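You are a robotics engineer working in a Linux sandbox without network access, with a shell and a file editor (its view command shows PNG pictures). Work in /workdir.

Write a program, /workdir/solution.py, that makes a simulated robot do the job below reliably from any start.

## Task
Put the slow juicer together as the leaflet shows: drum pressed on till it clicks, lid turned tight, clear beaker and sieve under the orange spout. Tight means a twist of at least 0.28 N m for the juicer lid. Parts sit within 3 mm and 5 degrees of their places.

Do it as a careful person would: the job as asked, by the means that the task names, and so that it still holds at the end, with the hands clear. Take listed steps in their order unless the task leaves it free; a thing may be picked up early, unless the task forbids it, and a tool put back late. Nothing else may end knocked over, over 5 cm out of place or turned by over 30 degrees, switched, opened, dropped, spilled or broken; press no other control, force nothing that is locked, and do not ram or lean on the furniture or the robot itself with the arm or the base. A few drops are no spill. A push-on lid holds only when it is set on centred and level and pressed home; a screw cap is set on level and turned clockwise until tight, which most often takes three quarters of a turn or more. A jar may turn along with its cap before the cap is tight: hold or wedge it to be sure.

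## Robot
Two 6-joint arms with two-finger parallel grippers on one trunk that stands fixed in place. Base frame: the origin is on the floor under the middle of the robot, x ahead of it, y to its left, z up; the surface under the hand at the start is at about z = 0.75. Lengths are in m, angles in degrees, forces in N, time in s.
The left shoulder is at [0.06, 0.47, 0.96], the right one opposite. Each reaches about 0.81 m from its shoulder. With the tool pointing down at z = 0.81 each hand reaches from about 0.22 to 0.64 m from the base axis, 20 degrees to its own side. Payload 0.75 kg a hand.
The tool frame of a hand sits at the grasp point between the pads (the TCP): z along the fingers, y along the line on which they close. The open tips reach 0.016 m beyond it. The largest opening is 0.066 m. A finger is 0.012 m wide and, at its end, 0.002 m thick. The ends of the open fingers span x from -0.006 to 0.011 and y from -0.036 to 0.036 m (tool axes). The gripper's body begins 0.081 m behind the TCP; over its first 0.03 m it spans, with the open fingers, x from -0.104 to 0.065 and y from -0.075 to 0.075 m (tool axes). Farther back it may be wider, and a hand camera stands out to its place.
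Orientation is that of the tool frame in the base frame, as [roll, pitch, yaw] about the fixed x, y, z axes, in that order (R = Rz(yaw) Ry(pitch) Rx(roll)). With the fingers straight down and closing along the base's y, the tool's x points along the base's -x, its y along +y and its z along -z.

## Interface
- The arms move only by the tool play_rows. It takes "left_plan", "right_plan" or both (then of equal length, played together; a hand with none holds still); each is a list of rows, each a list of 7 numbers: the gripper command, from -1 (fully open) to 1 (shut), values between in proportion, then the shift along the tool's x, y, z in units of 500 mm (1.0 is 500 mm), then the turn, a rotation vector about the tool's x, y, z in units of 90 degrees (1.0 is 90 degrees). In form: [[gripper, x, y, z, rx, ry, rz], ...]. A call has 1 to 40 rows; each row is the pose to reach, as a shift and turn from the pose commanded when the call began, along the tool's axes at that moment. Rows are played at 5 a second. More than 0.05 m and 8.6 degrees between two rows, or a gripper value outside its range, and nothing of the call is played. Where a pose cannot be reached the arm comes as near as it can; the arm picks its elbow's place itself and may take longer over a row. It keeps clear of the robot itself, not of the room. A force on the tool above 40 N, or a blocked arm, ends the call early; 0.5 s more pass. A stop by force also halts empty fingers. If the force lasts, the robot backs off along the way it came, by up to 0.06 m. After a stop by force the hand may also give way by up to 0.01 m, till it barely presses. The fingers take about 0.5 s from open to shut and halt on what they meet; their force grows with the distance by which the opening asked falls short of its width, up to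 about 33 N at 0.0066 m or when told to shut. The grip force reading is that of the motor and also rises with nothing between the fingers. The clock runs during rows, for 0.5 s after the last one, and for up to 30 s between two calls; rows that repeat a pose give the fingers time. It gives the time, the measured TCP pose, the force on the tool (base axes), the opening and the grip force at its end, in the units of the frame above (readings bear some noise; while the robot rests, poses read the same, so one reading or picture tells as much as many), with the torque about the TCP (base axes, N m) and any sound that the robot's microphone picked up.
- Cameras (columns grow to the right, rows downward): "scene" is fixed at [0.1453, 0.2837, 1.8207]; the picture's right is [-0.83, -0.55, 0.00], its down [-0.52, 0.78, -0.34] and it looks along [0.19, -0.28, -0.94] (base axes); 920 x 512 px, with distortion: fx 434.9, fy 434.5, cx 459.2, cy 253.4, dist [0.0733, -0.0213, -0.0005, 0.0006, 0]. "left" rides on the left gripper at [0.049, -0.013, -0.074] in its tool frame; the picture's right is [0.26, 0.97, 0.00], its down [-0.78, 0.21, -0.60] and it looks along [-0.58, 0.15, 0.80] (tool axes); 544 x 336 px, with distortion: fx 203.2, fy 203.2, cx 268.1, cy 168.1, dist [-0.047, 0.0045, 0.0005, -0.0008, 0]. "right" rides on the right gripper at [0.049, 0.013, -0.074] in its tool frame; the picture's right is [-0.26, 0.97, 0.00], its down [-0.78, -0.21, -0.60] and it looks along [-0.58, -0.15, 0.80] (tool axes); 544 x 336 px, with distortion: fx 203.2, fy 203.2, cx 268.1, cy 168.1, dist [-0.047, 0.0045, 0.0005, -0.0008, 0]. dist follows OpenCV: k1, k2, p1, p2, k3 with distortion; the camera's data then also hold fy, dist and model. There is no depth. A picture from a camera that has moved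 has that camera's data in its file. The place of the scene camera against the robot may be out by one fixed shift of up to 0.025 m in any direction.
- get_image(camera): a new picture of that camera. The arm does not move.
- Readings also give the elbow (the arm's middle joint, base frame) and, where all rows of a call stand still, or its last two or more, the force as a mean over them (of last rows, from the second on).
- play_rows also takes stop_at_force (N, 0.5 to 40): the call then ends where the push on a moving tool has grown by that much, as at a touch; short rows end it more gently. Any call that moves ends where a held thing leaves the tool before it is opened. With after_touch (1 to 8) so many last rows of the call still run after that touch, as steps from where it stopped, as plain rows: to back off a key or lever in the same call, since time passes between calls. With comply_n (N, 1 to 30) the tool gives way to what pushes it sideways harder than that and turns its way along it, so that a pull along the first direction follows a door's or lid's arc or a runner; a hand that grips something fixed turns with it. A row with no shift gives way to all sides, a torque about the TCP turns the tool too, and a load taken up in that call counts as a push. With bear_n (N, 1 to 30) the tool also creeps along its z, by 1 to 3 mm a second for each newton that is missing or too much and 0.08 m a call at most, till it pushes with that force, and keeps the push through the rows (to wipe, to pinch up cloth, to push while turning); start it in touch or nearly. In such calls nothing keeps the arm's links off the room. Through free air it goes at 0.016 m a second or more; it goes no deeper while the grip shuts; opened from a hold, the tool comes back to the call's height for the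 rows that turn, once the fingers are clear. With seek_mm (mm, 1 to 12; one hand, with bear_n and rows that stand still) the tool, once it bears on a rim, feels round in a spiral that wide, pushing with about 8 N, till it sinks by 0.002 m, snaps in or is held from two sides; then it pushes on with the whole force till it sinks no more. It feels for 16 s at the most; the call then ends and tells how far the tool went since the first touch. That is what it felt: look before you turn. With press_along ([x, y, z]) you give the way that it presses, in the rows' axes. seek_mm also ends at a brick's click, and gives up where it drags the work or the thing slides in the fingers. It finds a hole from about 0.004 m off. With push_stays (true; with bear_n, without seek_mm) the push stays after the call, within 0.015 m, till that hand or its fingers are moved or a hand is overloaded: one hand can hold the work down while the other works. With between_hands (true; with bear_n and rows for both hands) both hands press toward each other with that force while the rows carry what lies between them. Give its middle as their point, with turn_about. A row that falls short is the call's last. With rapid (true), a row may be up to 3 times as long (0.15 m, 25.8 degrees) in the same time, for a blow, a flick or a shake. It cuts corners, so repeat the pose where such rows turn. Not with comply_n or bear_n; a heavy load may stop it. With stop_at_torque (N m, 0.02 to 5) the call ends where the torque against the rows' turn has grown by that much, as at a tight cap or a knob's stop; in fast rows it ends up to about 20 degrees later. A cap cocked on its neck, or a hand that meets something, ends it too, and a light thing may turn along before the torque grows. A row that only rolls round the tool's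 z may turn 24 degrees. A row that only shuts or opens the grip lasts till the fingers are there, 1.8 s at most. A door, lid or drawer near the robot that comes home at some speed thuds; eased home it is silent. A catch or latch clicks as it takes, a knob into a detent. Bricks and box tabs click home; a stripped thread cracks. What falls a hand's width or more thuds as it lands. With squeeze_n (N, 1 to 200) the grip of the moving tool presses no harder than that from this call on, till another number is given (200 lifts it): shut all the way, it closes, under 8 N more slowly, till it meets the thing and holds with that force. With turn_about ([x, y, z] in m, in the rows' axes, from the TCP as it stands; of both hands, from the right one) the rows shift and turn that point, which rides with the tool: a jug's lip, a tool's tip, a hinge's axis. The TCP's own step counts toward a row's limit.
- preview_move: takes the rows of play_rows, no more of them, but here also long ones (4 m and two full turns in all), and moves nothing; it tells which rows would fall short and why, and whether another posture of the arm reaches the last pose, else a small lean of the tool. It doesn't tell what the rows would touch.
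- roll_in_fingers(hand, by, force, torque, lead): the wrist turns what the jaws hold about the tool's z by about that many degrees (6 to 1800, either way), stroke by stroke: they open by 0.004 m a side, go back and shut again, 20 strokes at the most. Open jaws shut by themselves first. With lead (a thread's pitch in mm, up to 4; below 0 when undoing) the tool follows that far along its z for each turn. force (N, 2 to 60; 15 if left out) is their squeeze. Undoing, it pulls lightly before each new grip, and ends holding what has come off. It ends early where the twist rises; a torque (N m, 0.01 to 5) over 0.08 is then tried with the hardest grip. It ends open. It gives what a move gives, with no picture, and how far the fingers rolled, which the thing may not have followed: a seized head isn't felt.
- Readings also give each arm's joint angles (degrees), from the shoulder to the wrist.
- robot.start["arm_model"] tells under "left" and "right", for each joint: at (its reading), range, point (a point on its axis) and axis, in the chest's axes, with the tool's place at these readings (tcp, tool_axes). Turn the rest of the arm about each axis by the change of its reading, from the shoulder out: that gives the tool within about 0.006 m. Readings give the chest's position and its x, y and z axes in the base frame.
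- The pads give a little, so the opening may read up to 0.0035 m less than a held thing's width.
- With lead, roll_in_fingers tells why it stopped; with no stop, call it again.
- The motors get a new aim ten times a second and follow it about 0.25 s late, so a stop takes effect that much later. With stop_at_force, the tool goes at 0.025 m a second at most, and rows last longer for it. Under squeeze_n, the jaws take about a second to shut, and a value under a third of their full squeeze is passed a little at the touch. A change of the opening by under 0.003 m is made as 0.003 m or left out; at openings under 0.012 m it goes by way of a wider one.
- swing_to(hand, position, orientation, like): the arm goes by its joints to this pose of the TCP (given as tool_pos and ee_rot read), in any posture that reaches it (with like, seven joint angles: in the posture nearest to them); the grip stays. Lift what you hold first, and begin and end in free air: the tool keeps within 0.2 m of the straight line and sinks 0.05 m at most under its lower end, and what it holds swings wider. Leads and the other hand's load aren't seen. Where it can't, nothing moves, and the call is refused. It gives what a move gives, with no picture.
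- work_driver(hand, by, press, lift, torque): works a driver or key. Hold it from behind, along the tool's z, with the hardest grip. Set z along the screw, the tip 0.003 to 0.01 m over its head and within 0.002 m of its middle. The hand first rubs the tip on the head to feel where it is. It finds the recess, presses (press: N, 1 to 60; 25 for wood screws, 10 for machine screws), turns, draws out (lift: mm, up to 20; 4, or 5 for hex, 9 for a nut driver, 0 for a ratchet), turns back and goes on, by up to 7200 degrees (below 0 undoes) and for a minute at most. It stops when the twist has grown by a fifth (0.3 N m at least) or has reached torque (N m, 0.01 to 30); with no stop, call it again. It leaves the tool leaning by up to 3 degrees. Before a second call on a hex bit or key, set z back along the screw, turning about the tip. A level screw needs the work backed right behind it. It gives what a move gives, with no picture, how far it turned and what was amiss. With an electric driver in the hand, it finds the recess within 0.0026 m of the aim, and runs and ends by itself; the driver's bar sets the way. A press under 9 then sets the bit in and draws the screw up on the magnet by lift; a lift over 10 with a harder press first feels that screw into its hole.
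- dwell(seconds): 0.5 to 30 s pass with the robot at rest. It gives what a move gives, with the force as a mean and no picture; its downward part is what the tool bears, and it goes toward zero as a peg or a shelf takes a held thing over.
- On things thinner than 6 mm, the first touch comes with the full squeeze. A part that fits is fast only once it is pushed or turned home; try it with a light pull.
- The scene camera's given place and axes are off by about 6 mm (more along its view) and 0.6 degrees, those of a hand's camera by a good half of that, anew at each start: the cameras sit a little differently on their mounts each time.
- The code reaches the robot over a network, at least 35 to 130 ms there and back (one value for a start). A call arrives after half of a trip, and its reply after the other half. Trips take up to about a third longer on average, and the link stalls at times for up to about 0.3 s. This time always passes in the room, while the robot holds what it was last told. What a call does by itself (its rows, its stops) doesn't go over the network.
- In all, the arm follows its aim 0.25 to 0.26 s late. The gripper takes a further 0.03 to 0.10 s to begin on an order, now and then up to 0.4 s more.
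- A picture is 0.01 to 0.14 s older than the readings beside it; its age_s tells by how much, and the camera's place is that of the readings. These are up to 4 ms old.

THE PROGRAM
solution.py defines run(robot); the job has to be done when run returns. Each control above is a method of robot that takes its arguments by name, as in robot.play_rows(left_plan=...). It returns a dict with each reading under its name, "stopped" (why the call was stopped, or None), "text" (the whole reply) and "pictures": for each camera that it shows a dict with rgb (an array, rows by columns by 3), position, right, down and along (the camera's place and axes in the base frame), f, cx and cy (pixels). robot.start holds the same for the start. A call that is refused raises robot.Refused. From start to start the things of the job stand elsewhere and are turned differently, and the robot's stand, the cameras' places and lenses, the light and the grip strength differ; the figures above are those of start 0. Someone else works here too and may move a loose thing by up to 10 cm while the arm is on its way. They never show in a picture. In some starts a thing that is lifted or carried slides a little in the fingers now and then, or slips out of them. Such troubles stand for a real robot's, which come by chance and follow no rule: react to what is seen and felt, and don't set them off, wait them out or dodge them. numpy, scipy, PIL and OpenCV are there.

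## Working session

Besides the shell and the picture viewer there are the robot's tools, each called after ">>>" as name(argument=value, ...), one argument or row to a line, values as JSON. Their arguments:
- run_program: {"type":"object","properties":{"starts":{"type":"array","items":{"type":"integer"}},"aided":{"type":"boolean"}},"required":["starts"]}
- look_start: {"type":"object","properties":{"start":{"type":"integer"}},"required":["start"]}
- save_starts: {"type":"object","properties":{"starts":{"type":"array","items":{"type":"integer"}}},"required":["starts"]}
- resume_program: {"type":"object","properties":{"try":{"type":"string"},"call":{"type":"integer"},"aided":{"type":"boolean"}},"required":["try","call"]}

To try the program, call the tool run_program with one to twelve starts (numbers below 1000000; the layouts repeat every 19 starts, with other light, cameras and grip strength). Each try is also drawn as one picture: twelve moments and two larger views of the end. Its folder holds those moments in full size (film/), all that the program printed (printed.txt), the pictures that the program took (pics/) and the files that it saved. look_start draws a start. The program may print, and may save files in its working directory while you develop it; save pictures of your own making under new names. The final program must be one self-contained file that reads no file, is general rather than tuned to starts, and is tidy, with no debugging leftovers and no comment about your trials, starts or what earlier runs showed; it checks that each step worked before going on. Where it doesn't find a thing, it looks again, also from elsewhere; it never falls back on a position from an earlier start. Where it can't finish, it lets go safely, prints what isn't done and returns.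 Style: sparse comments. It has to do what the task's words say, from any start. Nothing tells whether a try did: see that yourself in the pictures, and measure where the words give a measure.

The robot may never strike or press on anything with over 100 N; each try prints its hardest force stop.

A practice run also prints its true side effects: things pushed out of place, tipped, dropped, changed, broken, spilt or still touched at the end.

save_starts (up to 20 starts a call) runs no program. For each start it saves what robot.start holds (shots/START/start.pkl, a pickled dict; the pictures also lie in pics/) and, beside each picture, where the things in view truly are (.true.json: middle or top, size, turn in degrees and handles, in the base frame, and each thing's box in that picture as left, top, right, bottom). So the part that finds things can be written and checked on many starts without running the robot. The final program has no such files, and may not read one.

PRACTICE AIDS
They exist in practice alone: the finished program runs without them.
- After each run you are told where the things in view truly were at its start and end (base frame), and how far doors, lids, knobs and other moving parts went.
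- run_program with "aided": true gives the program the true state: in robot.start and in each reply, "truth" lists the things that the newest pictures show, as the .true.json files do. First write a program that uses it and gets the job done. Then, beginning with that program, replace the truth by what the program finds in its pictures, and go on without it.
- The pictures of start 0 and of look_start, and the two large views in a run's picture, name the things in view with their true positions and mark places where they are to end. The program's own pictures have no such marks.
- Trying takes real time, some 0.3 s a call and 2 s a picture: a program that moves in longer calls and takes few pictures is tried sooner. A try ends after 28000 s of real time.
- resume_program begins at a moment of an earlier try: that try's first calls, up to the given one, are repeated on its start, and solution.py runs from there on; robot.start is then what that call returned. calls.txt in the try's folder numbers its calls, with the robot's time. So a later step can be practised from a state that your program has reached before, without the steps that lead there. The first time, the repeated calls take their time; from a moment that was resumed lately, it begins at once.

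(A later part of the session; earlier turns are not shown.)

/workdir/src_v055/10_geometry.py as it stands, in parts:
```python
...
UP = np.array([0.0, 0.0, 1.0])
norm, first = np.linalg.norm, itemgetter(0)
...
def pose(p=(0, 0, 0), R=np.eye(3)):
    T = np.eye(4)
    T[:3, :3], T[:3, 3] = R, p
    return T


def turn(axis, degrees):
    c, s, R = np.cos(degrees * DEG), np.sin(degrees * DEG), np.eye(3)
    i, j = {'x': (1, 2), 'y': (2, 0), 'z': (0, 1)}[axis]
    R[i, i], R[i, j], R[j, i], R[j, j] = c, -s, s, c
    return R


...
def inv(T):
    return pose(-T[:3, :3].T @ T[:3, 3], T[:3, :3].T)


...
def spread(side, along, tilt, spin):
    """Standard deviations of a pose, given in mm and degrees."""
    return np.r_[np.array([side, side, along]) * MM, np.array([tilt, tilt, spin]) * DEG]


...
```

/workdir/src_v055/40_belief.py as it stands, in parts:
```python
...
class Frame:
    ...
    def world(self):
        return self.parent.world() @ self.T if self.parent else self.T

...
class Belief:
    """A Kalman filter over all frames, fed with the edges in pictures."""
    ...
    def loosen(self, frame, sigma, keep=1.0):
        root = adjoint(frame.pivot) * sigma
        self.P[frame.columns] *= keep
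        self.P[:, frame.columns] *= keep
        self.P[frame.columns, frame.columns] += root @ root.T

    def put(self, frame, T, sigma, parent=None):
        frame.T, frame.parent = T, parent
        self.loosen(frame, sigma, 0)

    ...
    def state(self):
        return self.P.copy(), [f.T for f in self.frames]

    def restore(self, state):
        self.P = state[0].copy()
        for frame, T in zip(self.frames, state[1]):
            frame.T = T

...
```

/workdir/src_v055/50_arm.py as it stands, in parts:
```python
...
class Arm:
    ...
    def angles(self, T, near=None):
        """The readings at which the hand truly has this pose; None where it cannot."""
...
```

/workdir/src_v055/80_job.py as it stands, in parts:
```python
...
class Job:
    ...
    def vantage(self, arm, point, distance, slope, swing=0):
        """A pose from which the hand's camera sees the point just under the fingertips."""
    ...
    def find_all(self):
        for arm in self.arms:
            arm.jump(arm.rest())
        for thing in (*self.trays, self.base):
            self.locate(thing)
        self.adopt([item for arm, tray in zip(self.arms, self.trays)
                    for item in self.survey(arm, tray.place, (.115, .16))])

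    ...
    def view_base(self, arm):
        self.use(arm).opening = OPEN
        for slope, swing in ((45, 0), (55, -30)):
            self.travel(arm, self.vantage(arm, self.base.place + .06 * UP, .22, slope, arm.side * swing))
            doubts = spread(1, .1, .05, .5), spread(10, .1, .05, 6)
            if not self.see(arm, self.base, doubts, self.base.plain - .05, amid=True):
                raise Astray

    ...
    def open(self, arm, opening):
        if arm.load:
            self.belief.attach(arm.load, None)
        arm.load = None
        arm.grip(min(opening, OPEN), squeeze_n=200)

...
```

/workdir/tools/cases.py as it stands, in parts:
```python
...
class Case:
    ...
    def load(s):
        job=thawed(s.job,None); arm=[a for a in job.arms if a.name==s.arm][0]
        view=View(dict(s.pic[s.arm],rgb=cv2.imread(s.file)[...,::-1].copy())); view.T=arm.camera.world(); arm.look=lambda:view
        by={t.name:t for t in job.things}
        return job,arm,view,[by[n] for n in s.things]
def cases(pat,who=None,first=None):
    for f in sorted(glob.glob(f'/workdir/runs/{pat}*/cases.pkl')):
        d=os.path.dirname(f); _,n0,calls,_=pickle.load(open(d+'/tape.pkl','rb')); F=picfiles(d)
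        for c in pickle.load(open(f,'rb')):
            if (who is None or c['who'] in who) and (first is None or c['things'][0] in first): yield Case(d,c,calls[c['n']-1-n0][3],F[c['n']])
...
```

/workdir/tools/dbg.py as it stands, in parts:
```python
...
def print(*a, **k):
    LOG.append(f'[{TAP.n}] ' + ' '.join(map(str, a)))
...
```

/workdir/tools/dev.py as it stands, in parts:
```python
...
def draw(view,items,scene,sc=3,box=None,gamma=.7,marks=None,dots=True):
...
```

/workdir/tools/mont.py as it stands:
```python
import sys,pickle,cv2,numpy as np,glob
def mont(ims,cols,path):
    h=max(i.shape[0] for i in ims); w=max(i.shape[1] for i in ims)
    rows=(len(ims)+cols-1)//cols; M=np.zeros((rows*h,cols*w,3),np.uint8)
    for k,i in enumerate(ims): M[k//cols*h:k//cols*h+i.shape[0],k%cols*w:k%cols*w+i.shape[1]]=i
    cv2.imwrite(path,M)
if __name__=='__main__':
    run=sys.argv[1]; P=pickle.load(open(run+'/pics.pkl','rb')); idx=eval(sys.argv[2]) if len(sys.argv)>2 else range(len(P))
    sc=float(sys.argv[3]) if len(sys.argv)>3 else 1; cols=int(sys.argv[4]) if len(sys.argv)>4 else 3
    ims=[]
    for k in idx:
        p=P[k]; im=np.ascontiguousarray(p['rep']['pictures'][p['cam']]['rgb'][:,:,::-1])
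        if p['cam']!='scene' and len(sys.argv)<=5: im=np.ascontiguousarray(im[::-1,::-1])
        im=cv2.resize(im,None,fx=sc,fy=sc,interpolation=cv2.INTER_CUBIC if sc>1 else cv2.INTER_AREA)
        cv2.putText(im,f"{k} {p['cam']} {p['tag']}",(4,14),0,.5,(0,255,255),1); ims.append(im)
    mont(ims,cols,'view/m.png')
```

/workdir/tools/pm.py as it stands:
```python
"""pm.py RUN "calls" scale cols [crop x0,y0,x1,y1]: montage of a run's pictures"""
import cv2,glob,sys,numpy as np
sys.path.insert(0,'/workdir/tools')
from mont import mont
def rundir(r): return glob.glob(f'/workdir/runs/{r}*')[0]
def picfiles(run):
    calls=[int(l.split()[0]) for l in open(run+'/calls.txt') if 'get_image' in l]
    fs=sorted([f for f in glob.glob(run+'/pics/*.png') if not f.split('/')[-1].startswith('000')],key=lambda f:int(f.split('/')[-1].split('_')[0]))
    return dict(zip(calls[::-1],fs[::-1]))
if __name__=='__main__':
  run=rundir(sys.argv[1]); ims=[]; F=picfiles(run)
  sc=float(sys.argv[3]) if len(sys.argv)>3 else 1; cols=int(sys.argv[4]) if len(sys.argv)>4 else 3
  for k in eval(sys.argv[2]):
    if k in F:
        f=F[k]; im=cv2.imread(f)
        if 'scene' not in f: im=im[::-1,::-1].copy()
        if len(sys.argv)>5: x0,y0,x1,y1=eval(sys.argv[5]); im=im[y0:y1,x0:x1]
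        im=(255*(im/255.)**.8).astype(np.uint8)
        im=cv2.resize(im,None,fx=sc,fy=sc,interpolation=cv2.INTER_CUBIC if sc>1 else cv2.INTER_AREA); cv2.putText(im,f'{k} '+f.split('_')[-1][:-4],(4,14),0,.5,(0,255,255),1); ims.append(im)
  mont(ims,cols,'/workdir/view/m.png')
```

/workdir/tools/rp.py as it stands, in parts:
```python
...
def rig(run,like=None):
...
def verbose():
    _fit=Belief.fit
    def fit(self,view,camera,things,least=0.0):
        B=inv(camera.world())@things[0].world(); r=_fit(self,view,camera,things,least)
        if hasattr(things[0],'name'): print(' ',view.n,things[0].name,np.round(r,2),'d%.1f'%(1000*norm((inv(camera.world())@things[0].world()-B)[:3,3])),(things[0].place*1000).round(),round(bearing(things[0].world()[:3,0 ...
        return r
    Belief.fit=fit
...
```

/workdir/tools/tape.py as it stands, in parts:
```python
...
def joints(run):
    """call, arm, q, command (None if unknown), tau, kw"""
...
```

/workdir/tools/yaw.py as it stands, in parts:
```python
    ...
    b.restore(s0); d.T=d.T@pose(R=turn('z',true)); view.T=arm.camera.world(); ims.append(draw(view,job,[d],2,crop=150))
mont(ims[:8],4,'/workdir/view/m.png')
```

```bash
cd /workdir/tools && cat rp2.py | head -30; cat cases.py | head -30; python3 - <<'E'
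import json,glob,numpy as np,sys
sys.path.insert(0,'.')
from pm import *
F=picfiles('/workdir/runs/056_start121')
for n in (70,72,117,125,127,129,131,134,137,139,141,144,154):
    if n not in F: continue
    j=json.load(open(F[n][:-4]+'.json')); p=np.array(j['position']); a=np.array(j['along'])
    b=np.array([.478,-.072,.81])-p; x=np.array([b@j['right'],b@j['down'],b@a])
    print(n,F[n][-9:],p.round(3),a.round(2),'base px',(x[:2]/x[2]*j['f']+[j['cx'],j['cy']]).round(),'dist',np.linalg.norm(b).round(3))
E
```

```text
from rp import *
import re
for d in sorted(glob.glob('/workdir/runs/'+sys.argv[1]+'*')):
    out=[]
    for seed in range(2):
        job=rig(os.path.basename(d)); job.belief.random=np.random.default_rng(seed); job.survey0=job.survey
        job.missing=lambda:[]
        try: job.find_all()
        except Exception as e: out.append(repr(e)[:50]); continue
        out.append(' '.join('%s'%(t.place[:2]*1000).round().astype(int) for t in (*job.trays,job.base))+' j1 %s'%np.round([a.joints.T[0] for a in job.arms],1))
    print(os.path.basename(d),' | '.join(out),flush=True)
"""load see() cases with the current src"""
import glob,pickle,sys,cv2,os
os.environ.setdefault('OMP_NUM_THREADS','1')
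sys.path.insert(0,'/workdir/tools')
from pm import picfiles
G={'__name__':'sol'}
exec(''.join(open(f).read() for f in sorted(glob.glob('/workdir/src/*.py'))),G)
_d=open('/workdir/tools/dbg.py').read()
exec('import pickle,zlib\n'+_d[_d.index('def mm('):_d.index('def checkpoint')],G)
globals().update({k:v for k,v in G.items() if not k.startswith('__')})
np.set_printoptions(precision=2,suppress=True,linewidth=200)
class Case:
    def __init__(s,d,c,pics,F): s.__dict__.update(c); s.d=d; s.tag=d.split('start')[-1]; s.pic=pics; s.file=F
    def load(s):
        job=thawed(s.job,None); arm=[a for a in job.arms if a.name==s.arm][0]
        view=View(dict(s.pic[s.arm],rgb=cv2.imread(s.file)[...,::-1].copy())); view.T=arm.camera.world(); arm.look=lambda:view
        by={t.name:t for t in job.things}
        return job,arm,view,[by[n] for n in s.things]
def cases(pat,who=None,first=None):
    for f in sorted(glob.glob(f'/workdir/runs/{pat}*/cases.pkl')):
        d=os.path.dirname(f); _,n0,calls,_=pickle.load(open(d+'/tape.pkl','rb')); F=picfiles(d)
        for c in pickle.load(open(f,'rb')):
            if (who is None or c['who'] in who) and (first is None or c['things'][0] in first): yield Case(d,c,calls[c['n']-1-n0][3],F[c['n']])
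def draw(view,job,things,scale=2.5,crop=None):
    im=cv2.resize((255*(view.rgb[...,::-1]/255.)**.8).astype(np.uint8),None,fx=scale,fy=scale,interpolation=cv2.INTER_CUBIC); B=job.belief.bodies()
    for k,t in enumerate(things):
        for p in view.trace(t.shape,t.world(),B)[2]: cv2.circle(im,tuple(((p+.5)*scale-.5).round().astype(int)),1,[(0,0,255),(0,255,255),(255,0,0),(255,0,255)][min(k,1)],-1)
    if crop:
        c=(view.project(apply(things[0].world(),things[0].shape.middle))*scale).astype(int); h=int(crop*scale)
        im=cv2.copyMakeBorder(im,h,h,h,h,0)[c[1]:c[1]+2*h,c[0]:c[0]+2*h]
70 _left.png [0.333 0.008 0.974] [ 0.6  -0.62 -0.51] base px [317. 117.] dist 0.234
72 _left.png [0.441 0.086 0.949] [ 0.28 -0.88 -0.38] base px [263. 101.] dist 0.214
117 _left.png [0.283 0.2   1.095] [ 0.7  -0.5  -0.51] base px [219. 123.] dist 0.44
125 right.png [ 0.31  -0.189  0.977] [ 0.68  0.5  -0.53] base px [261. 143.] dist 0.264
127 right.png [ 0.237 -0.204  1.096] [ 0.63  0.57 -0.53] base px [228. 118.] dist 0.397
129 right.png [ 0.374 -0.159  0.977] [ 0.71  0.47 -0.53] base px [274.  97.] dist 0.215
131 right.png [ 0.422 -0.226  0.951] [ 0.41  0.83 -0.37] base px [275.  97.] dist 0.216
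134 _left.png [0.427 0.044 0.965] [ 0.72 -0.54 -0.44] base px [205.  50.] dist 0.201
137 right.png [ 0.238 -0.205  1.097] [ 0.64  0.57 -0.52] base px [229. 117.] dist 0.397
139 right.png [ 0.374 -0.157  0.976] [ 0.71  0.46 -0.53] base px [273.  97.] dist 0.214
141 right.png [ 0.421 -0.224  0.953] [ 0.41  0.84 -0.36] base px [272.  92.] dist 0.217
144 _left.png [0.432 0.044 0.962] [ 0.72 -0.54 -0.43] base px [200.  46.] dist 0.197
154 _left.png [0.427 0.046 0.965] [ 0.72 -0.54 -0.44] base px [204.  50.] dist 0.201
```

```bash
cd /workdir/tools && cat > /tmp/r121.py <<'E'
from rp import *
verbose()
job=rig('056_start121'); job.belief.random=np.random.default_rng(int(sys.argv[1])); job.find_all()
L,R=job.arms
def show():
    for a in job.arms: print('    ',a.name,a.joints.T,np.sqrt(np.diag(job.belief.P)[a.joints.columns]))
def skip(n): job.F=[x for x in sorted(picfiles(glob.glob('/workdir/runs/056_start121')[0]).items()) if x[0]>=n]
def t(f,*a):
    try: f(*a)
    except Trouble as e: print('  TROUBLE',e)
show()
skip(25); t(job.view_base,R)
job.belief.put(job.base,pose([.40,-.075,.75],turn('z',-5)),spread(8,.3,.1,4))
skip(65); t(job.view_base,R); t(job.view_base,L); show()
c=job.parts[0]; job.belief.put(c,pose(c.seat),spread(.5,.3,.3,2),c.host); c.fitted=True
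R.load=job.parts[1]; skip(117); t(job.locate,job.base); R.load=None; show()
skip(125); t(job.view_base,R); job.belief.P*=2; skip(127); t(job.locate,job.base); t(job.view_base,R); show()
T=job.vantage(L,job.base.place+.06*UP,.22,45,0); print('vantage',(T@L.camera.T)[:3,3],(T@L.camera.T)[:3,2],L.angles(T))
skip(134); t(job.view_base,L); print(L.joints.q,L.camera.world()[:3,3],L.camera.world()[:3,2])
cv2.imwrite('/workdir/view/m.png',draw(job.view,job,[job.base,c],2))
E
PYTHONPATH=. python3 /tmp/r121.py 0 2>&1 | cut -c1-160 | tail -52
```

```text
Traceback (most recent call last):
  File "/tmp/r121.py", line 1, in <module>
    from rp import *
  File "/workdir/tools/rp.py", line 2, in <module>
    from cases import *
  File "/workdir/tools/cases.py", line 2, in <module>
    import glob,pickle,sys,cv2,os
ModuleNotFoundError: No module named 'cv2'
```

```bash
cd /workdir/tools && cp /tmp/r121.py r121.py && python3 r121.py 0 2>&1 | cut -c1-160 | tail -52
```

```text
  19 right tray [0.52] d2.0 [ 440. -408.  750.] -2.1
  21 right tray [0.43] d2.4 [ 437. -408.  750.] -1.3
  23 right tray [0.35] d1.0 [ 437. -408.  750.] -1.3
     left [ 0.42 -0.58  0.35 -2.21  1.2   1.98] [1.26 0.66 0.53 0.24 0.3  0.49]
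     right [ 0.43 -0.84  0.21 -0.92  0.06  1.08] [1.16 0.59 0.59 0.18 0.3  0.54]
  25 base [0.8] d3.8 [546. -95. 750.] -0.3
  25 base [0.8] d3.8 [547. -96. 750.] -0.6
  27 base [0.88] d0.2 [546. -95. 750.] 0.3
  27 base [0.88] d0.2 [546. -95. 750.] 0.3
  65 base [0.85] d17.2 [400. -83. 750.] -7.3
  65 base [0.85] d17.2 [402. -86. 750.] -7.7
  67 base [0.88] d0.7 [400. -84. 750.] -7.2
  67 base [0.88] d0.7 [400. -84. 750.] -7.1
  70 base [0.18] d36.8 [407. -96. 750.] -8.0
  70 base [0.26] d32.6 [ 418. -105.  750.] -1.0
  TROUBLE the base is not where it was
     left [ 0.42 -0.58  0.35 -2.21  1.2   1.98] [1.26 0.66 0.53 0.24 0.3  0.49]
     right [ 1.53 -0.45 -0.56 -0.89  0.34  0.86] [0.84 0.41 0.35 0.14 0.22 0.33]
  117 base [0.82 0.41] d0.9 [471. -78. 750.] -7.9
  117 base [0.37 0.18] d78.8 [ 694. -190.  750.] -12.0
  117 base [0.82 0.41] d27.7 [469. -80. 750.] -8.1
     left [ 0.43 -0.63  0.38 -2.27  1.21  1.91] [1.1  0.62 0.52 0.21 0.29 0.45]
     right [ 1.53 -0.45 -0.56 -0.89  0.34  0.86] [0.84 0.41 0.35 0.14 0.22 0.33]
  125 base [0.81 0.33] d15.7 [476. -70. 750.] -7.3
  125 base [0.81 0.33] d15.7 [473. -65. 750.] -6.8
  127 base [0.81 0.31] d0.6 [477. -70. 750.] -7.2
  127 base [0.81 0.31] d0.6 [477. -70. 750.] -7.2
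  127 base [0.81 0.32] d1.0 [477. -69. 750.] -7.2
  127 base [0.47 0.29] d12.8 [ 729. -122.  750.] 7.8
  127 base [0.82 0.32] d27.5 [478. -71. 750.] -7.5
  129 base [0.8  0.35] d0.6 [476. -69. 750.] -7.1
  129 base [0.8  0.35] d0.6 [476. -69. 750.] -7.1
  131 base [0.88 0.42] d0.3 [477. -69. 750.] -6.7
  131 base [0.88 0.43] d0.3 [477. -69. 750.] -6.7
     left [ 1.11 -0.86  0.58 -2.31  1.2   1.91] [0.91 0.86 0.71 0.29 0.41 0.6 ]
     right [ 0.72 -0.52 -0.63 -0.9   0.38  0.68] [0.92 0.48 0.37 0.15 0.26 0.37]
vantage [0.38 0.03 0.98] [ 0.63 -0.56 -0.53] [-53.76  54.95  40.3    2.3   61.88  -2.07]
  134 base [0.72 0.45] d3.5 [478. -70. 750.] -7.0
  134 base [0.72 0.45] d3.5 [478. -69. 750.] -7.0
Traceback (most recent call last):
  File "/workdir/tools/r121.py", line 19, in <module>
    skip(134); t(job.view_base,L); print(L.joints.q,L.camera.world()[:3,3],L.camera.world()[:3,2])
               ~^^^^^^^^^^^^^^^^^
  File "/workdir/tools/r121.py", line 9, in t
    try: f(*a)
         ~^^^^
  File "<string>", line 1171, in view_base
  File "<string>", line 1047, in see
  File "/workdir/tools/rp.py", line 15, in look
    n,f=job.F.pop(0); assert arm.name in f,(n,f,arm.name)
                             ^^^^^^^^^^^^^
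AssertionError: (137, '/workdir/runs/056_start121/pics/168_right.png', 'left')
```

```bash
cd /workdir/tools
cat > r121.py <<'E'
from rp import *
job=rig('056_start121'); job.find_all()
L,R=job.arms
def skip(n): job.F=[x for x in sorted(picfiles(glob.glob('/workdir/runs/056_start121')[0]).items()) if x[0]>=n]
skip(25); job.view_base(R)
job.belief.put(job.base,pose([.40,-.085,.75],turn('z',-7)),spread(30,.3,.1,4))
skip(65); job.view_base(R); print('base by right',job.base.place)
S=job.belief.state()
for seed in range(12):
    job.belief.restore(S); job.belief.random=np.random.default_rng(seed); skip(70)
    try: job.view_base(L); print(seed,'LOCKED base',job.base.place*1000,'left offsets',L.joints.T,(L.stand.T[:3,3]-L.shoulder)*1000)
    except Trouble: print(seed,'astray')
E
python3 r121.py 2>&1 | cut -c1-170
cat > zs.py <<'E'
from cases import *
import collections
S=collections.defaultdict(list); Z=[]
_al=Belief.align
def align(s,*a):
    r=_al(s,*a); Z.append(r[0]); return r
Belief.align=align
for pat in sys.argv[1:]:
  for c in cases(pat,who=('view_base',)):
    try: job,arm,view,things=c.load()
    except Exception as e: continue
    job.lenience=0; B=inv(arm.camera.world())@job.base.world(); J=arm.joints.T.copy(); out=[]
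    st=job.belief.state()
    for d in c.args[0]:
        job.belief.restore(st); job.belief.loosen(job.base,d); Z.clear(); sh=job.belief.fit(view,arm.camera,things)
        out.append((sh[0],norm(Z[-1][:-6*len(things)]),1000*norm((inv(arm.camera.world())@job.base.world()-B)[:3,3])))
    if max(o[1] for o in out)>3 or out[1][2]>14: print(c.d[-12:],c.n,c.arm,' | '.join('s%.2f z%.1f d%.0f'%o for o in out),flush=True)
    S['n'].append(1)
print(len(S['n']))
E
python3 zs.py 054 053 2>&1 | tail -40
```

```text
base by right [ 0.41 -0.09  0.75]
0 LOCKED base [ 428.61 -104.91  750.04] left offsets [-3.08 -0.5   0.35 -2.33  1.1   1.6 ] [-2.1  -0.74 -0.02]
1 astray
2 LOCKED base [ 428.62 -104.99  750.03] left offsets [-3.07 -0.44  0.34 -2.36  1.13  1.68] [-2.12 -0.78  0.01]
3 LOCKED base [ 428.6  -104.86  750.04] left offsets [-3.08 -0.49  0.36 -2.33  1.09  1.6 ] [-2.09 -0.79  0.02]
4 astray
5 LOCKED base [ 428.71 -104.98  750.02] left offsets [-3.06 -0.42  0.34 -2.35  1.13  1.68] [-2.13 -0.86  0.03]
6 LOCKED base [ 428.49 -104.92  750.04] left offsets [-3.1  -0.45  0.37 -2.31  1.09  1.61] [-2.07 -0.75  0.05]
7 astray
8 LOCKED base [ 428.61 -104.95  750.02] left offsets [-3.07 -0.45  0.34 -2.35  1.13  1.68] [-2.12 -0.8   0.04]
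9 astray
10 astray
11 astray
054_start103 26 left s0.86 z3.1 d21 | s0.86 z2.8 d21
054_start105 25 right s0.18 z3.8 d8 | s0.24 z3.5 d27
054_start107 26 left s0.87 z2.2 d18 | s0.87 z2.1 d18
/054_start97 26 left s0.85 z2.2 d30 | s0.85 z1.9 d30
/054_start98 26 left s0.87 z2.6 d15 | s0.87 z2.5 d15
/054_start98 50 right s0.85 z3.0 d13 | s0.85 z2.4 d13
/053_start68 26 left s0.82 z2.3 d19 | s0.82 z2.2 d19
/053_start69 26 left s0.85 z2.2 d20 | s0.85 z2.1 d20
/053_start77 26 left s0.86 z1.7 d14 | s0.86 z1.4 d14
/053_start94 62 left s0.21 z0.7 d1 | s0.28 z2.5 d24
145
```

```bash
cd /workdir; ls; wc -l src/*; diff -r src src_v055 && echo same; cmp solution.py tools/solution_v055.py && echo prod_same; cat src/40_belief.py
```

```text
pics
runs
shots
solution.py
src
src_v018
src_v021
src_v037
src_v038
src_v040
src_v045
src_v054
src_v055
start0
tools
view
   87 src/10_geometry.py
  107 src/20_shape.py
   56 src/25_parts.py
   71 src/30_view.py
  142 src/40_belief.py
  251 src/50_arm.py
   32 src/60_room.py
   85 src/70_search.py
  111 src/75_things.py
  663 src/80_job.py
 1605 total
same
prod_same


# ---------------------------------------------------------------- what is known, and how well

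class Frame:
    """A pose T in its parent's axes, whose error is a block of the belief's covariance.
    Doubts about it are given in the axes of its pivot."""
    pivot = np.eye(4)

    def __init__(self, belief, T, sigma, parent=None, shape=None):
        self.T, self.parent, self.shape = T, parent, shape
        self.columns = belief.add(self, sigma)

    def world(self):
        return self.parent.world() @ self.T if self.parent else self.T

    def sway(self, size):
        """The twist of this frame about the origin for each unit of error."""
        J = self.parent.sway(size) if self.parent else np.zeros((6, size))
        J[:, self.columns] += adjoint(self.world())
        return J

    def correct(self, error):
        self.T = self.T @ step(error)


class Belief:
    """A Kalman filter over all frames, fed with the edges in pictures."""
    MODEL_ERROR = spread(.15, .15, .1, .1)

    def __init__(self):
        self.frames, self.P = [], np.zeros((0, 0))
        self.random = np.random.default_rng(0)

    def add(self, frame, sigma):
        columns = slice(len(self.P), len(self.P) + len(sigma))
        self.P = np.pad(self.P, (0, len(sigma)))
        self.P[columns, columns] = np.diag(np.square(sigma))
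        self.frames.append(frame)
        return columns

    def loosen(self, frame, sigma, keep=1.0):
        root = adjoint(frame.pivot) * sigma
        self.P[frame.columns] *= keep
        self.P[:, frame.columns] *= keep
        self.P[frame.columns, frame.columns] += root @ root.T

    def put(self, frame, T, sigma, parent=None):
        frame.T, frame.parent = T, parent
        self.loosen(frame, sigma, 0)

    def relative(self, frame, other):
        """The error of a frame against another, in its own axes, for each unit of error."""
        size = len(self.P)
        return adjoint(inv(frame.world())) @ (frame.sway(size) - (other.sway(size) if other else 0))

    def attach(self, frame, parent):
        A = np.eye(len(self.P))
        A[frame.columns] = self.relative(frame, parent)
        self.P = A @ self.P @ A.T
        frame.T, frame.parent = inv(parent.world()) @ frame.world() if parent else frame.world(), parent

    def state(self):
        return self.P.copy(), [f.T for f in self.frames]

    def restore(self, state):
        self.P = state[0].copy()
        for frame, T in zip(self.frames, state[1]):
            frame.T = T

    def bodies(self):
        return [(f.shape, f.world()) for f in self.frames if f.shape and f.T is not None]

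    def fit(self, view, camera, things, least=0.0):
        """Aligns the things' edges with the picture. Gives the share of each thing's edges that was found;
        learns nothing if the first thing's share is under least."""
        before = self.state()
        values, vectors = np.linalg.eigh(self.P)
        root = vectors * np.sqrt(np.maximum(values, 0))
        sways = np.vstack([self.relative(t, camera) for t in things]) @ root
        _, gains, ways = np.linalg.svd(sways, full_matrices=False)
        basis = root @ ways[gains > 2e-6].T
        rank = basis.shape[1]
        z = np.zeros(rank + 6 * len(things))
        for stage in range(4):
            view.T, bodies = camera.world(), self.bodies()
            traces = [view.trace(t.shape, t.world(), bodies) for t in things]
            owner = np.concatenate([np.full(len(trace[0]), k) for k, trace in enumerate(traces)])
            _, X, uv, normals, kinds, groups = (np.concatenate(column) for column in zip(*traces))
            if (owner == 0).sum() < 12:
                found = np.zeros(len(owner))
                break
            levers, D = view.lever(X, normals), np.zeros((len(X), len(z)))
            for k, thing in enumerate(things):
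                own = levers[owner == k] @ adjoint(thing.world())
                D[owner == k, :rank] = own @ self.relative(thing, camera) @ basis
                D[owner == k, rank + 6 * k:rank + 6 * k + 6] = own * self.MODEL_ERROR
            width = np.percentile(norm(D, axis=1), 90) / (1, 4, np.inf, np.inf)[stage]
            places, strengths = view.marks(uv, normals, kinds, int(np.clip(3 * width + 3, 3, 60)))
            places += (D[:, :rank] @ z[:rank])[:, None]
            z, found = self.align(D, places, strengths, z, width, (1, .25, 0, 0)[stage])
            member = np.unique(1000 * owner + groups)[:, None] == 1000 * owner + groups
            sums, weight = member @ (D * found[:, None]) * 2, 2 * member @ found + 1 / .25 ** 2
            information = np.eye(len(z)) + 2 * (D.T * found) @ D - (sums.T / weight) @ sums
            seen = nearest(places, strengths, D @ z, 1.0)[0]
            if stage > 1:
                pulls = 2 * found * seen
                z = np.linalg.solve(information, D.T @ pulls - (sums.T / weight) @ (member @ pulls))
            self.restore(before)
            for frame in self.frames:
                if frame.T is not None:
                    frame.correct((basis @ z[:rank])[frame.columns])
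        shares = [found[owner == k].sum() / max(20, (owner == k).sum()) for k in range(len(things))]
        if shares[0] > least:
            self.P = self.P - basis @ (np.eye(rank) - np.linalg.inv(information)[:rank, :rank]) @ basis.T
        else:
            self.restore(before)
        view.T = camera.world()
        return shares

    def align(self, D, places, strengths, start, width, scatter):
        """The errors, in standard deviations, that put most edge points on marks; tried from many starts."""
        Z = start[None]
        if scatter and width > .7:
            Z = start + scatter * self.random.normal(size=(1200, len(start))) * self.random.uniform(.3, 1.4, (1200, 1))
            few = self.random.permutation(len(D))[:150]
            scores = nearest(places[few], strengths[few], Z @ D[few].T, max(1.2, width / 4))[1].sum(1)
            Z = np.vstack([start, Z[np.argsort(-scores)[:24]]])
        for blur in np.geomspace(max(1.2, width / 4), .9, 8):
            seen, found = nearest(places, strengths, Z @ D.T, blur)
            weighted = D.T * found[:, None] / blur ** 2
            Z = np.linalg.solve(np.eye(len(start)) + weighted @ D, weighted @ seen[..., None])[..., 0]
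        found = nearest(places, strengths, Z @ D.T, 1.0)[1]
        best = np.argmax(found.sum(1) - (Z ** 2).sum(1) / 2)
        return Z[best], found[best]


def nearest(places, strengths, expected, blur):
    """For each edge point the mark that best fits the expected offset, and how well."""
    fits = strengths * np.exp(-.5 * ((places - expected[..., None]) / blur) ** 2)
    best = fits.argmax(-1)
    return places[np.arange(len(places)), best], np.take_along_axis(fits, best[..., None], -1)[..., 0]
```

```bash
cd /workdir; cat src/50_arm.py src/60_room.py
```

```text
# ---------------------------------------------------------------- arms

UPPER, FORE, PALM = .3058, .3, .1997
CRANK = np.array([0, 11.23, -11.23, 0, 0, 0])
LIMITS = np.array([(-170, 170), (-88, 78), (-5, 160), (-165, 165), (-100, 120), (-165, 165)])
GIVE = np.array([.66, .24, .22, .8, 1.2, 2.3])  # degrees for each N m
OPEN = 66 * MM
PINCH = np.array([3.8, 0, 12]) * MM


class Trouble(Exception):
    """A step that did not work out."""


class Astray(Trouble):
    def __init__(self):
        super().__init__('the base is not where it was')


def chain(q):
    """The tool's pose in the shoulder's axes, and each joint's twist."""
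    T, twists = np.eye(4), []
    for angle, axis, length in zip(q, 'zyyzyz', (0, UPPER, FORE, 0, 0, PALM)):
        way = T[:3, 'xyz'.index(axis)]
        twists.append(np.r_[np.cross(T[:3, 3], way), way])
        R = turn(axis, angle)
        T = T @ pose(R[:, 2] * length, R)
    return T, np.array(twists).T


def solve(T, near):
    """The joint angles, nearest to near, that give the tool this pose; None out of reach."""
    wrist = T[:3, 3] - T[:3, 2] * PALM
    span = norm(wrist)
    if not .1 < span < UPPER + FORE - MM:
        return None
    heading, slope = bearing(wrist), np.arccos(wrist[2] / span) / DEG
    upper = slope - np.arccos((UPPER ** 2 + span ** 2 - FORE ** 2) / (2 * UPPER * span)) / DEG
    fore = slope + np.arccos((FORE ** 2 + span ** 2 - UPPER ** 2) / (2 * FORE * span)) / DEG
    M = (turn('z', heading) @ turn('y', fore)).T @ T[:3, :3]
    options = [np.array([heading, upper, fore - upper,
                         bearing(s * M[:2, 2]), s * lean(M), bearing(s * M[2, :2] * [-1, 1])]) for s in (1, -1)]
    return min(options, key=lambda q: norm(q - near))


def pointing(heading, tilt):
    """Tool axes with the fingers leaning from straight down toward a heading, the camera beneath them."""
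    return turn('z', heading) @ turn('y', 180 - tilt)


class Joints(Frame):
    """The tool as the joint readings q place it; T holds the readings' offsets."""
    q = None

    def world(self):
        return self.parent.world() @ chain(self.q + self.T)[0]

    def sway(self, size):
        J = self.parent.sway(size)
        J[:, self.columns] += adjoint(self.parent.world()) @ chain(self.q + self.T)[1] * DEG
        return J

    def correct(self, error):
        self.T = self.T + error


class Lag:
    """How far the command has to lead each soft joint: a filter on its sag and its friction."""

    def __init__(self):
        self.x = np.array([(0, .3), (-.85, .6), (-.5, .42), (0, .18), (-.1, .22), (0, .3)])
        self.doubt = np.array([(.06, .1), (.3, .2), (.25, .12), (.06, .05), (.12, .05), (.06, .06)])
        self.P = np.array([np.diag(d ** 2) for d in self.doubt])

    @staticmethod
    def terms(q, way):
        upper, fore = np.sin(q[1] * DEG), np.sin((q[1] + q[2]) * DEG)
        load = np.array([1, upper + .6 * fore + .05, .9 * fore + .1, 1, 1, 1])
        return np.c_[load, way * (.3 + .7 * abs(load))]

    def lead(self, q, way):
        return (self.terms(q, way) * self.x).sum(1)

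    def age(self, degrees):
        self.P += np.array([np.diag(d ** 2) for d in self.doubt]) * min(.008 + degrees / 250, .3)

    def learn(self, q, way, error):
        for j, h in enumerate(self.terms(q, way)):
            if way[j]:
                gain = self.P[j] @ h / (h @ self.P[j] @ h + (.1, .15, .22, .25, .25, .25)[j] ** 2)
                self.x[j] += gain * np.clip(error[j], -1.5, 1.5)
                self.P[j] -= np.outer(gain, h @ self.P[j])
        self.x[:, 1] = np.clip(self.x[:, 1], 0, 1.6)


class Arm:
    SLACK = spread(.6, .6, .15, .15)
    REACH = .592

    def __init__(self, robot, belief, name):
        self.robot, self.belief, self.name = robot, belief, name
        self.side = 1 if name == 'left' else -1
        start = robot.start
        self.shoulder = np.add(start['chest position'], start['arm_model'][name]['point'][1]).round(3)
        self.stand = Frame(belief, pose(self.shoulder), spread(3, 2, .6, .6))
        self.joints = Joints(belief, np.zeros(6), (1.5, 1.5, 1.5, 3.5, 3, 3.5), self.stand)
        self.hand = Frame(belief, np.eye(4), self.SLACK, self.joints)
        mount = inv(self.reading(start)) @ View(start['pictures'][name]).told
        self.camera = Frame(belief, mount, spread(2, 4, .22, .22), self.hand)
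        self.fingers = [Frame(belief, np.eye(4), spread(.1, .1, .01, .01), self.hand, FINGERS[s]) for s in (1, -1)]
        self.signs = np.array([-self.side, 1, 1, -self.side, 1, -self.side])
        self.lag, self.opening, self.load, self.snaps = Lag(), OPEN, None, 0
        self.read(start)
        self.command, self.synced, self.blocked = self.joints.q, False, False

    def reading(self, reply):
        R = Rotation.from_euler('xyz', reply[self.name + '_ee_rot'], degrees=True).as_matrix()
        return pose(reply[self.name + '_tool_pos'], R)

    def read(self, reply):
        rough = np.delete(reply[self.name + '_joint angles'], 2) * self.signs + CRANK
        q = solve(shifted(self.reading(reply), -self.shoulder), rough)
        q = rough if q is None or norm(q - rough) > 4 else q
        keep = 1.0 if self.joints.q is None else np.exp(-norm(q - self.joints.q) / 40)
        self.joints.q, self.hand.T = q, step(keep * gap(np.eye(4), self.hand.T))
        self.belief.loosen(self.hand, self.SLACK * np.sqrt(1 - keep ** 2), keep)
        self.width = reply[self.name + '_width']
        self.snaps += len(re.findall(r'heard:.*(snap|click)', reply['text']))
        self.force = np.array(reply[self.name + '_contact_force'])
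        self.torque = np.array(reply[self.name + '_torque'])
        for finger, side in zip(self.fingers, (1, -1)):
            finger.T = pose((0, side * self.width / 2, 0))

    @property
    def pose(self):
        return self.hand.world()

    def heading(self, point):
        return bearing(point - self.shoulder)

    def angles(self, T, near=None):
        """The readings at which the hand truly has this pose; None where it cannot."""
        near = self.joints.q * [1, 1, 1, .3, 1, .3] if near is None else near
        q = solve(inv(self.stand.world()) @ T @ inv(self.hand.T), near + self.joints.T)
        if q is None:
            return None
        q = q - self.joints.T
        return q if (q > LIMITS[:, 0]).all() and (q < LIMITS[:, 1]).all() else None

    def rest(self):
        return self.angles(pose([.26, self.side * .48, 1.1], pointing(0, 0)))

    def pose_at(self, q):
        return self.stand.world() @ chain(q + self.joints.T)[0] @ self.hand.T

    def within_reach(self, T):
        """The pose, drawn toward the shoulder as far as that is needed."""
        wrist = T[:3, 3] - T[:3, 2] * PALM - self.shoulder
        flat = np.hypot(*wrist[:2])
        return shifted(T, wrist * [1, 1, 0] * (min(np.sqrt(max(self.REACH ** 2 - wrist[2] ** 2, 0)), flat) / flat - 1))

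    def order(self, control, command, **arguments):
        """Calls a control that is to end at this joint command. False if the call was cut short."""
        try:
            reply = control(**arguments)
        except self.robot.Refused as refusal:
            raise Trouble(f'the {self.name} arm refused to move ({refusal})')
        self.read(reply)
        self.command, self.blocked = command, bool(reply['stopped'])
        cut = self.blocked or 'now the measured' in reply['text'] or 'out of reach' in reply['text']
        if cut:
            self.command, self.synced = self.joints.q + self.lag.lead(self.joints.q, 0), False
        if self.load and ('left the tool' in reply['text'] or self.width < self.load.width - 10 * MM):
            self.load.lose()
            self.load = None
            raise Trouble('it slipped out of the fingers')
        return not cut

    def jump(self, q):
        """Goes to joint readings by an absolute order, after which the command is known again."""
        q = q + self.lag.lead(q, 0)
        T = shifted(chain(q)[0], self.shoulder)
        self.synced = self.order(self.robot.swing_to, q, hand=self.name, position=T[:3, 3].tolist(),
                                 orientation=Rotation.from_matrix(T[:3, :3]).as_euler('xyz', degrees=True).tolist(),
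                                 like=np.insert((q - CRANK) * self.signs, 2, 0).tolist())
        return self.synced

    def play(self, commands, **options):
        """Plays joint commands as rows, split where they are too long. False if the call was cut short."""
        path = [self.command]
        for q in commands:
            d = gap(chain(path[-1])[0], chain(q)[0])
            count = int(max(norm(d[:3]) / .036, norm(d[3:]) / DEG / 6, abs(q - path[-1]).max() / 9)) + 1
            path += list(np.linspace(path[-1], q, count + 1)[1:])
        grip = float(np.clip(1 - 2 * self.opening / OPEN, -1, 1))
        for k in range(1, len(path), 40):
            origin, part = chain(self.command)[0], path[k:k + 40]
            rows = [[grip, *(gap(origin, chain(q)[0]) / ([.5] * 3 + [np.pi / 2] * 3)).tolist()] for q in part]
            if not self.order(self.robot.play_rows, part[-1], **{self.name + '_plan': rows}, **options):
                return False
        return True

    def follow(self, path, free=True, **options):
        """Goes through joint readings, leading each joint by what sag and friction hold it back."""
        start, end = self.joints.q, path[-1]
        moves = np.diff([start, *path], axis=0)
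        ways = np.sign(moves) * (abs(moves) * len(path) > .04)
        commands = [q + self.lag.lead(q, way) for q, way in zip(path, ways)]
        done = self.play(commands + commands[-1:] * 2 + [end + self.lag.lead(end, 0)], **options)
        self.lag.age(norm((end - start)[:3]))
        if done and free and self.synced:
            self.lag.learn(end, ways[-1], end - self.joints.q)
        return done

    def glide(self, *goals, pace=.012, **options):
        """Moves the hand along straight lines, by pace a row."""
        path, T, q = [], self.pose, self.joints.q
        for goal in goals:
            d = gap(T, goal)
            count = int(max(norm(d[:3]), norm(d[3:]) * .2) / pace) + 1
            for share in np.arange(1, count + 1) / count:
                q = self.angles(T @ step(d * share), q)
                if q is None:
                    raise Trouble(f'the {self.name} arm cannot reach')
                path.append(q)
            T = goal
        return self.follow(path, **options)

    def settle(self, goal, within=.6 * MM, tries=4):
        for _ in range(tries):
            miss = goal[:3, 3] - self.pose[:3, 3]
            if norm(miss * [1, 1, .5]) < within:
                break
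            self.glide(goal, pace=.004)

    def push(self, force, q, rows=8, **options):
        """Leads the joints beyond the readings q by as much as makes the hand exert this force."""
        T, twists = chain(q)
        end = q + self.lag.lead(q, 0) + GIVE * (twists.T @ np.r_[force, np.cross(T[:3, 3], force)])
        return self.play([*np.linspace(self.command, end, rows + 1)[1:], end, end], **options)

    def grip(self, opening, rows=4, **options):
        self.opening = opening
        self.play([self.command] * rows, **options)

    def look(self):
        view = View(self.robot.get_image(camera=self.name)['pictures'][self.name])
        view.T = self.camera.world()
        return view


# ---------------------------------------------------------------- keeping clear

def hand_cloud(opening):
    """Points on the fingers and on the gripper's body, in the tool's axes."""
    tip, knee = box((-2, 9), (0, 2), (16,)), np.array([(-13, 4, -24), (-13, 19, -24), (17.5, 4, -24), (17.5, 19, -24)])
    root = box((-32, 28), (8, 28), (-55,))
    blade = np.vstack([np.linspace(tip, knee, 6), np.linspace(knee, root, 4)]).reshape(-1, 3) + [0, opening / MM / 2, 0]
    body = np.vstack([box(np.linspace(-104, 65, 8), np.linspace(-75, 75, 7), (-81,)),
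                      box((-104, 65), np.linspace(-75, 75, 5), (-111, -150))])
    return np.vstack([blade, blade * [1, -1, 1], body]) * MM


def gaps(points, posts):
    """The least distance of the points from each upright post (x, y, radius, top)."""
    aside = norm(points[:, None, :2] - posts[:, :2], axis=2) - posts[:, 2]
    above = points[:, 2:] - posts[:, 3]
    return np.where((aside > 0) & (above > 0), np.hypot(aside, above), np.maximum(aside, above)).min(0)


def crowding(points, posts, margin):
    return (np.maximum(1 - gaps(points, posts) / margin, 0) ** 2).sum()


def strain(q):
    """How awkward a posture is: stretched, folded, or with the wrist near a limit or straight."""
    if q is None:
        return np.inf
    over = np.array([(44 - q[2]) / 14, (q[2] - 138) / 12, (22 - abs(q[4])) / 12, (abs(q[3]) - 85) / 30,
                     (q[4] - 100) / 12, (-15 - q[4]) / 40, (abs(q[5]) - 120) / 25, (-50 - q[1]) / 20])
    return (np.maximum(over, 0) ** 2).sum()
```

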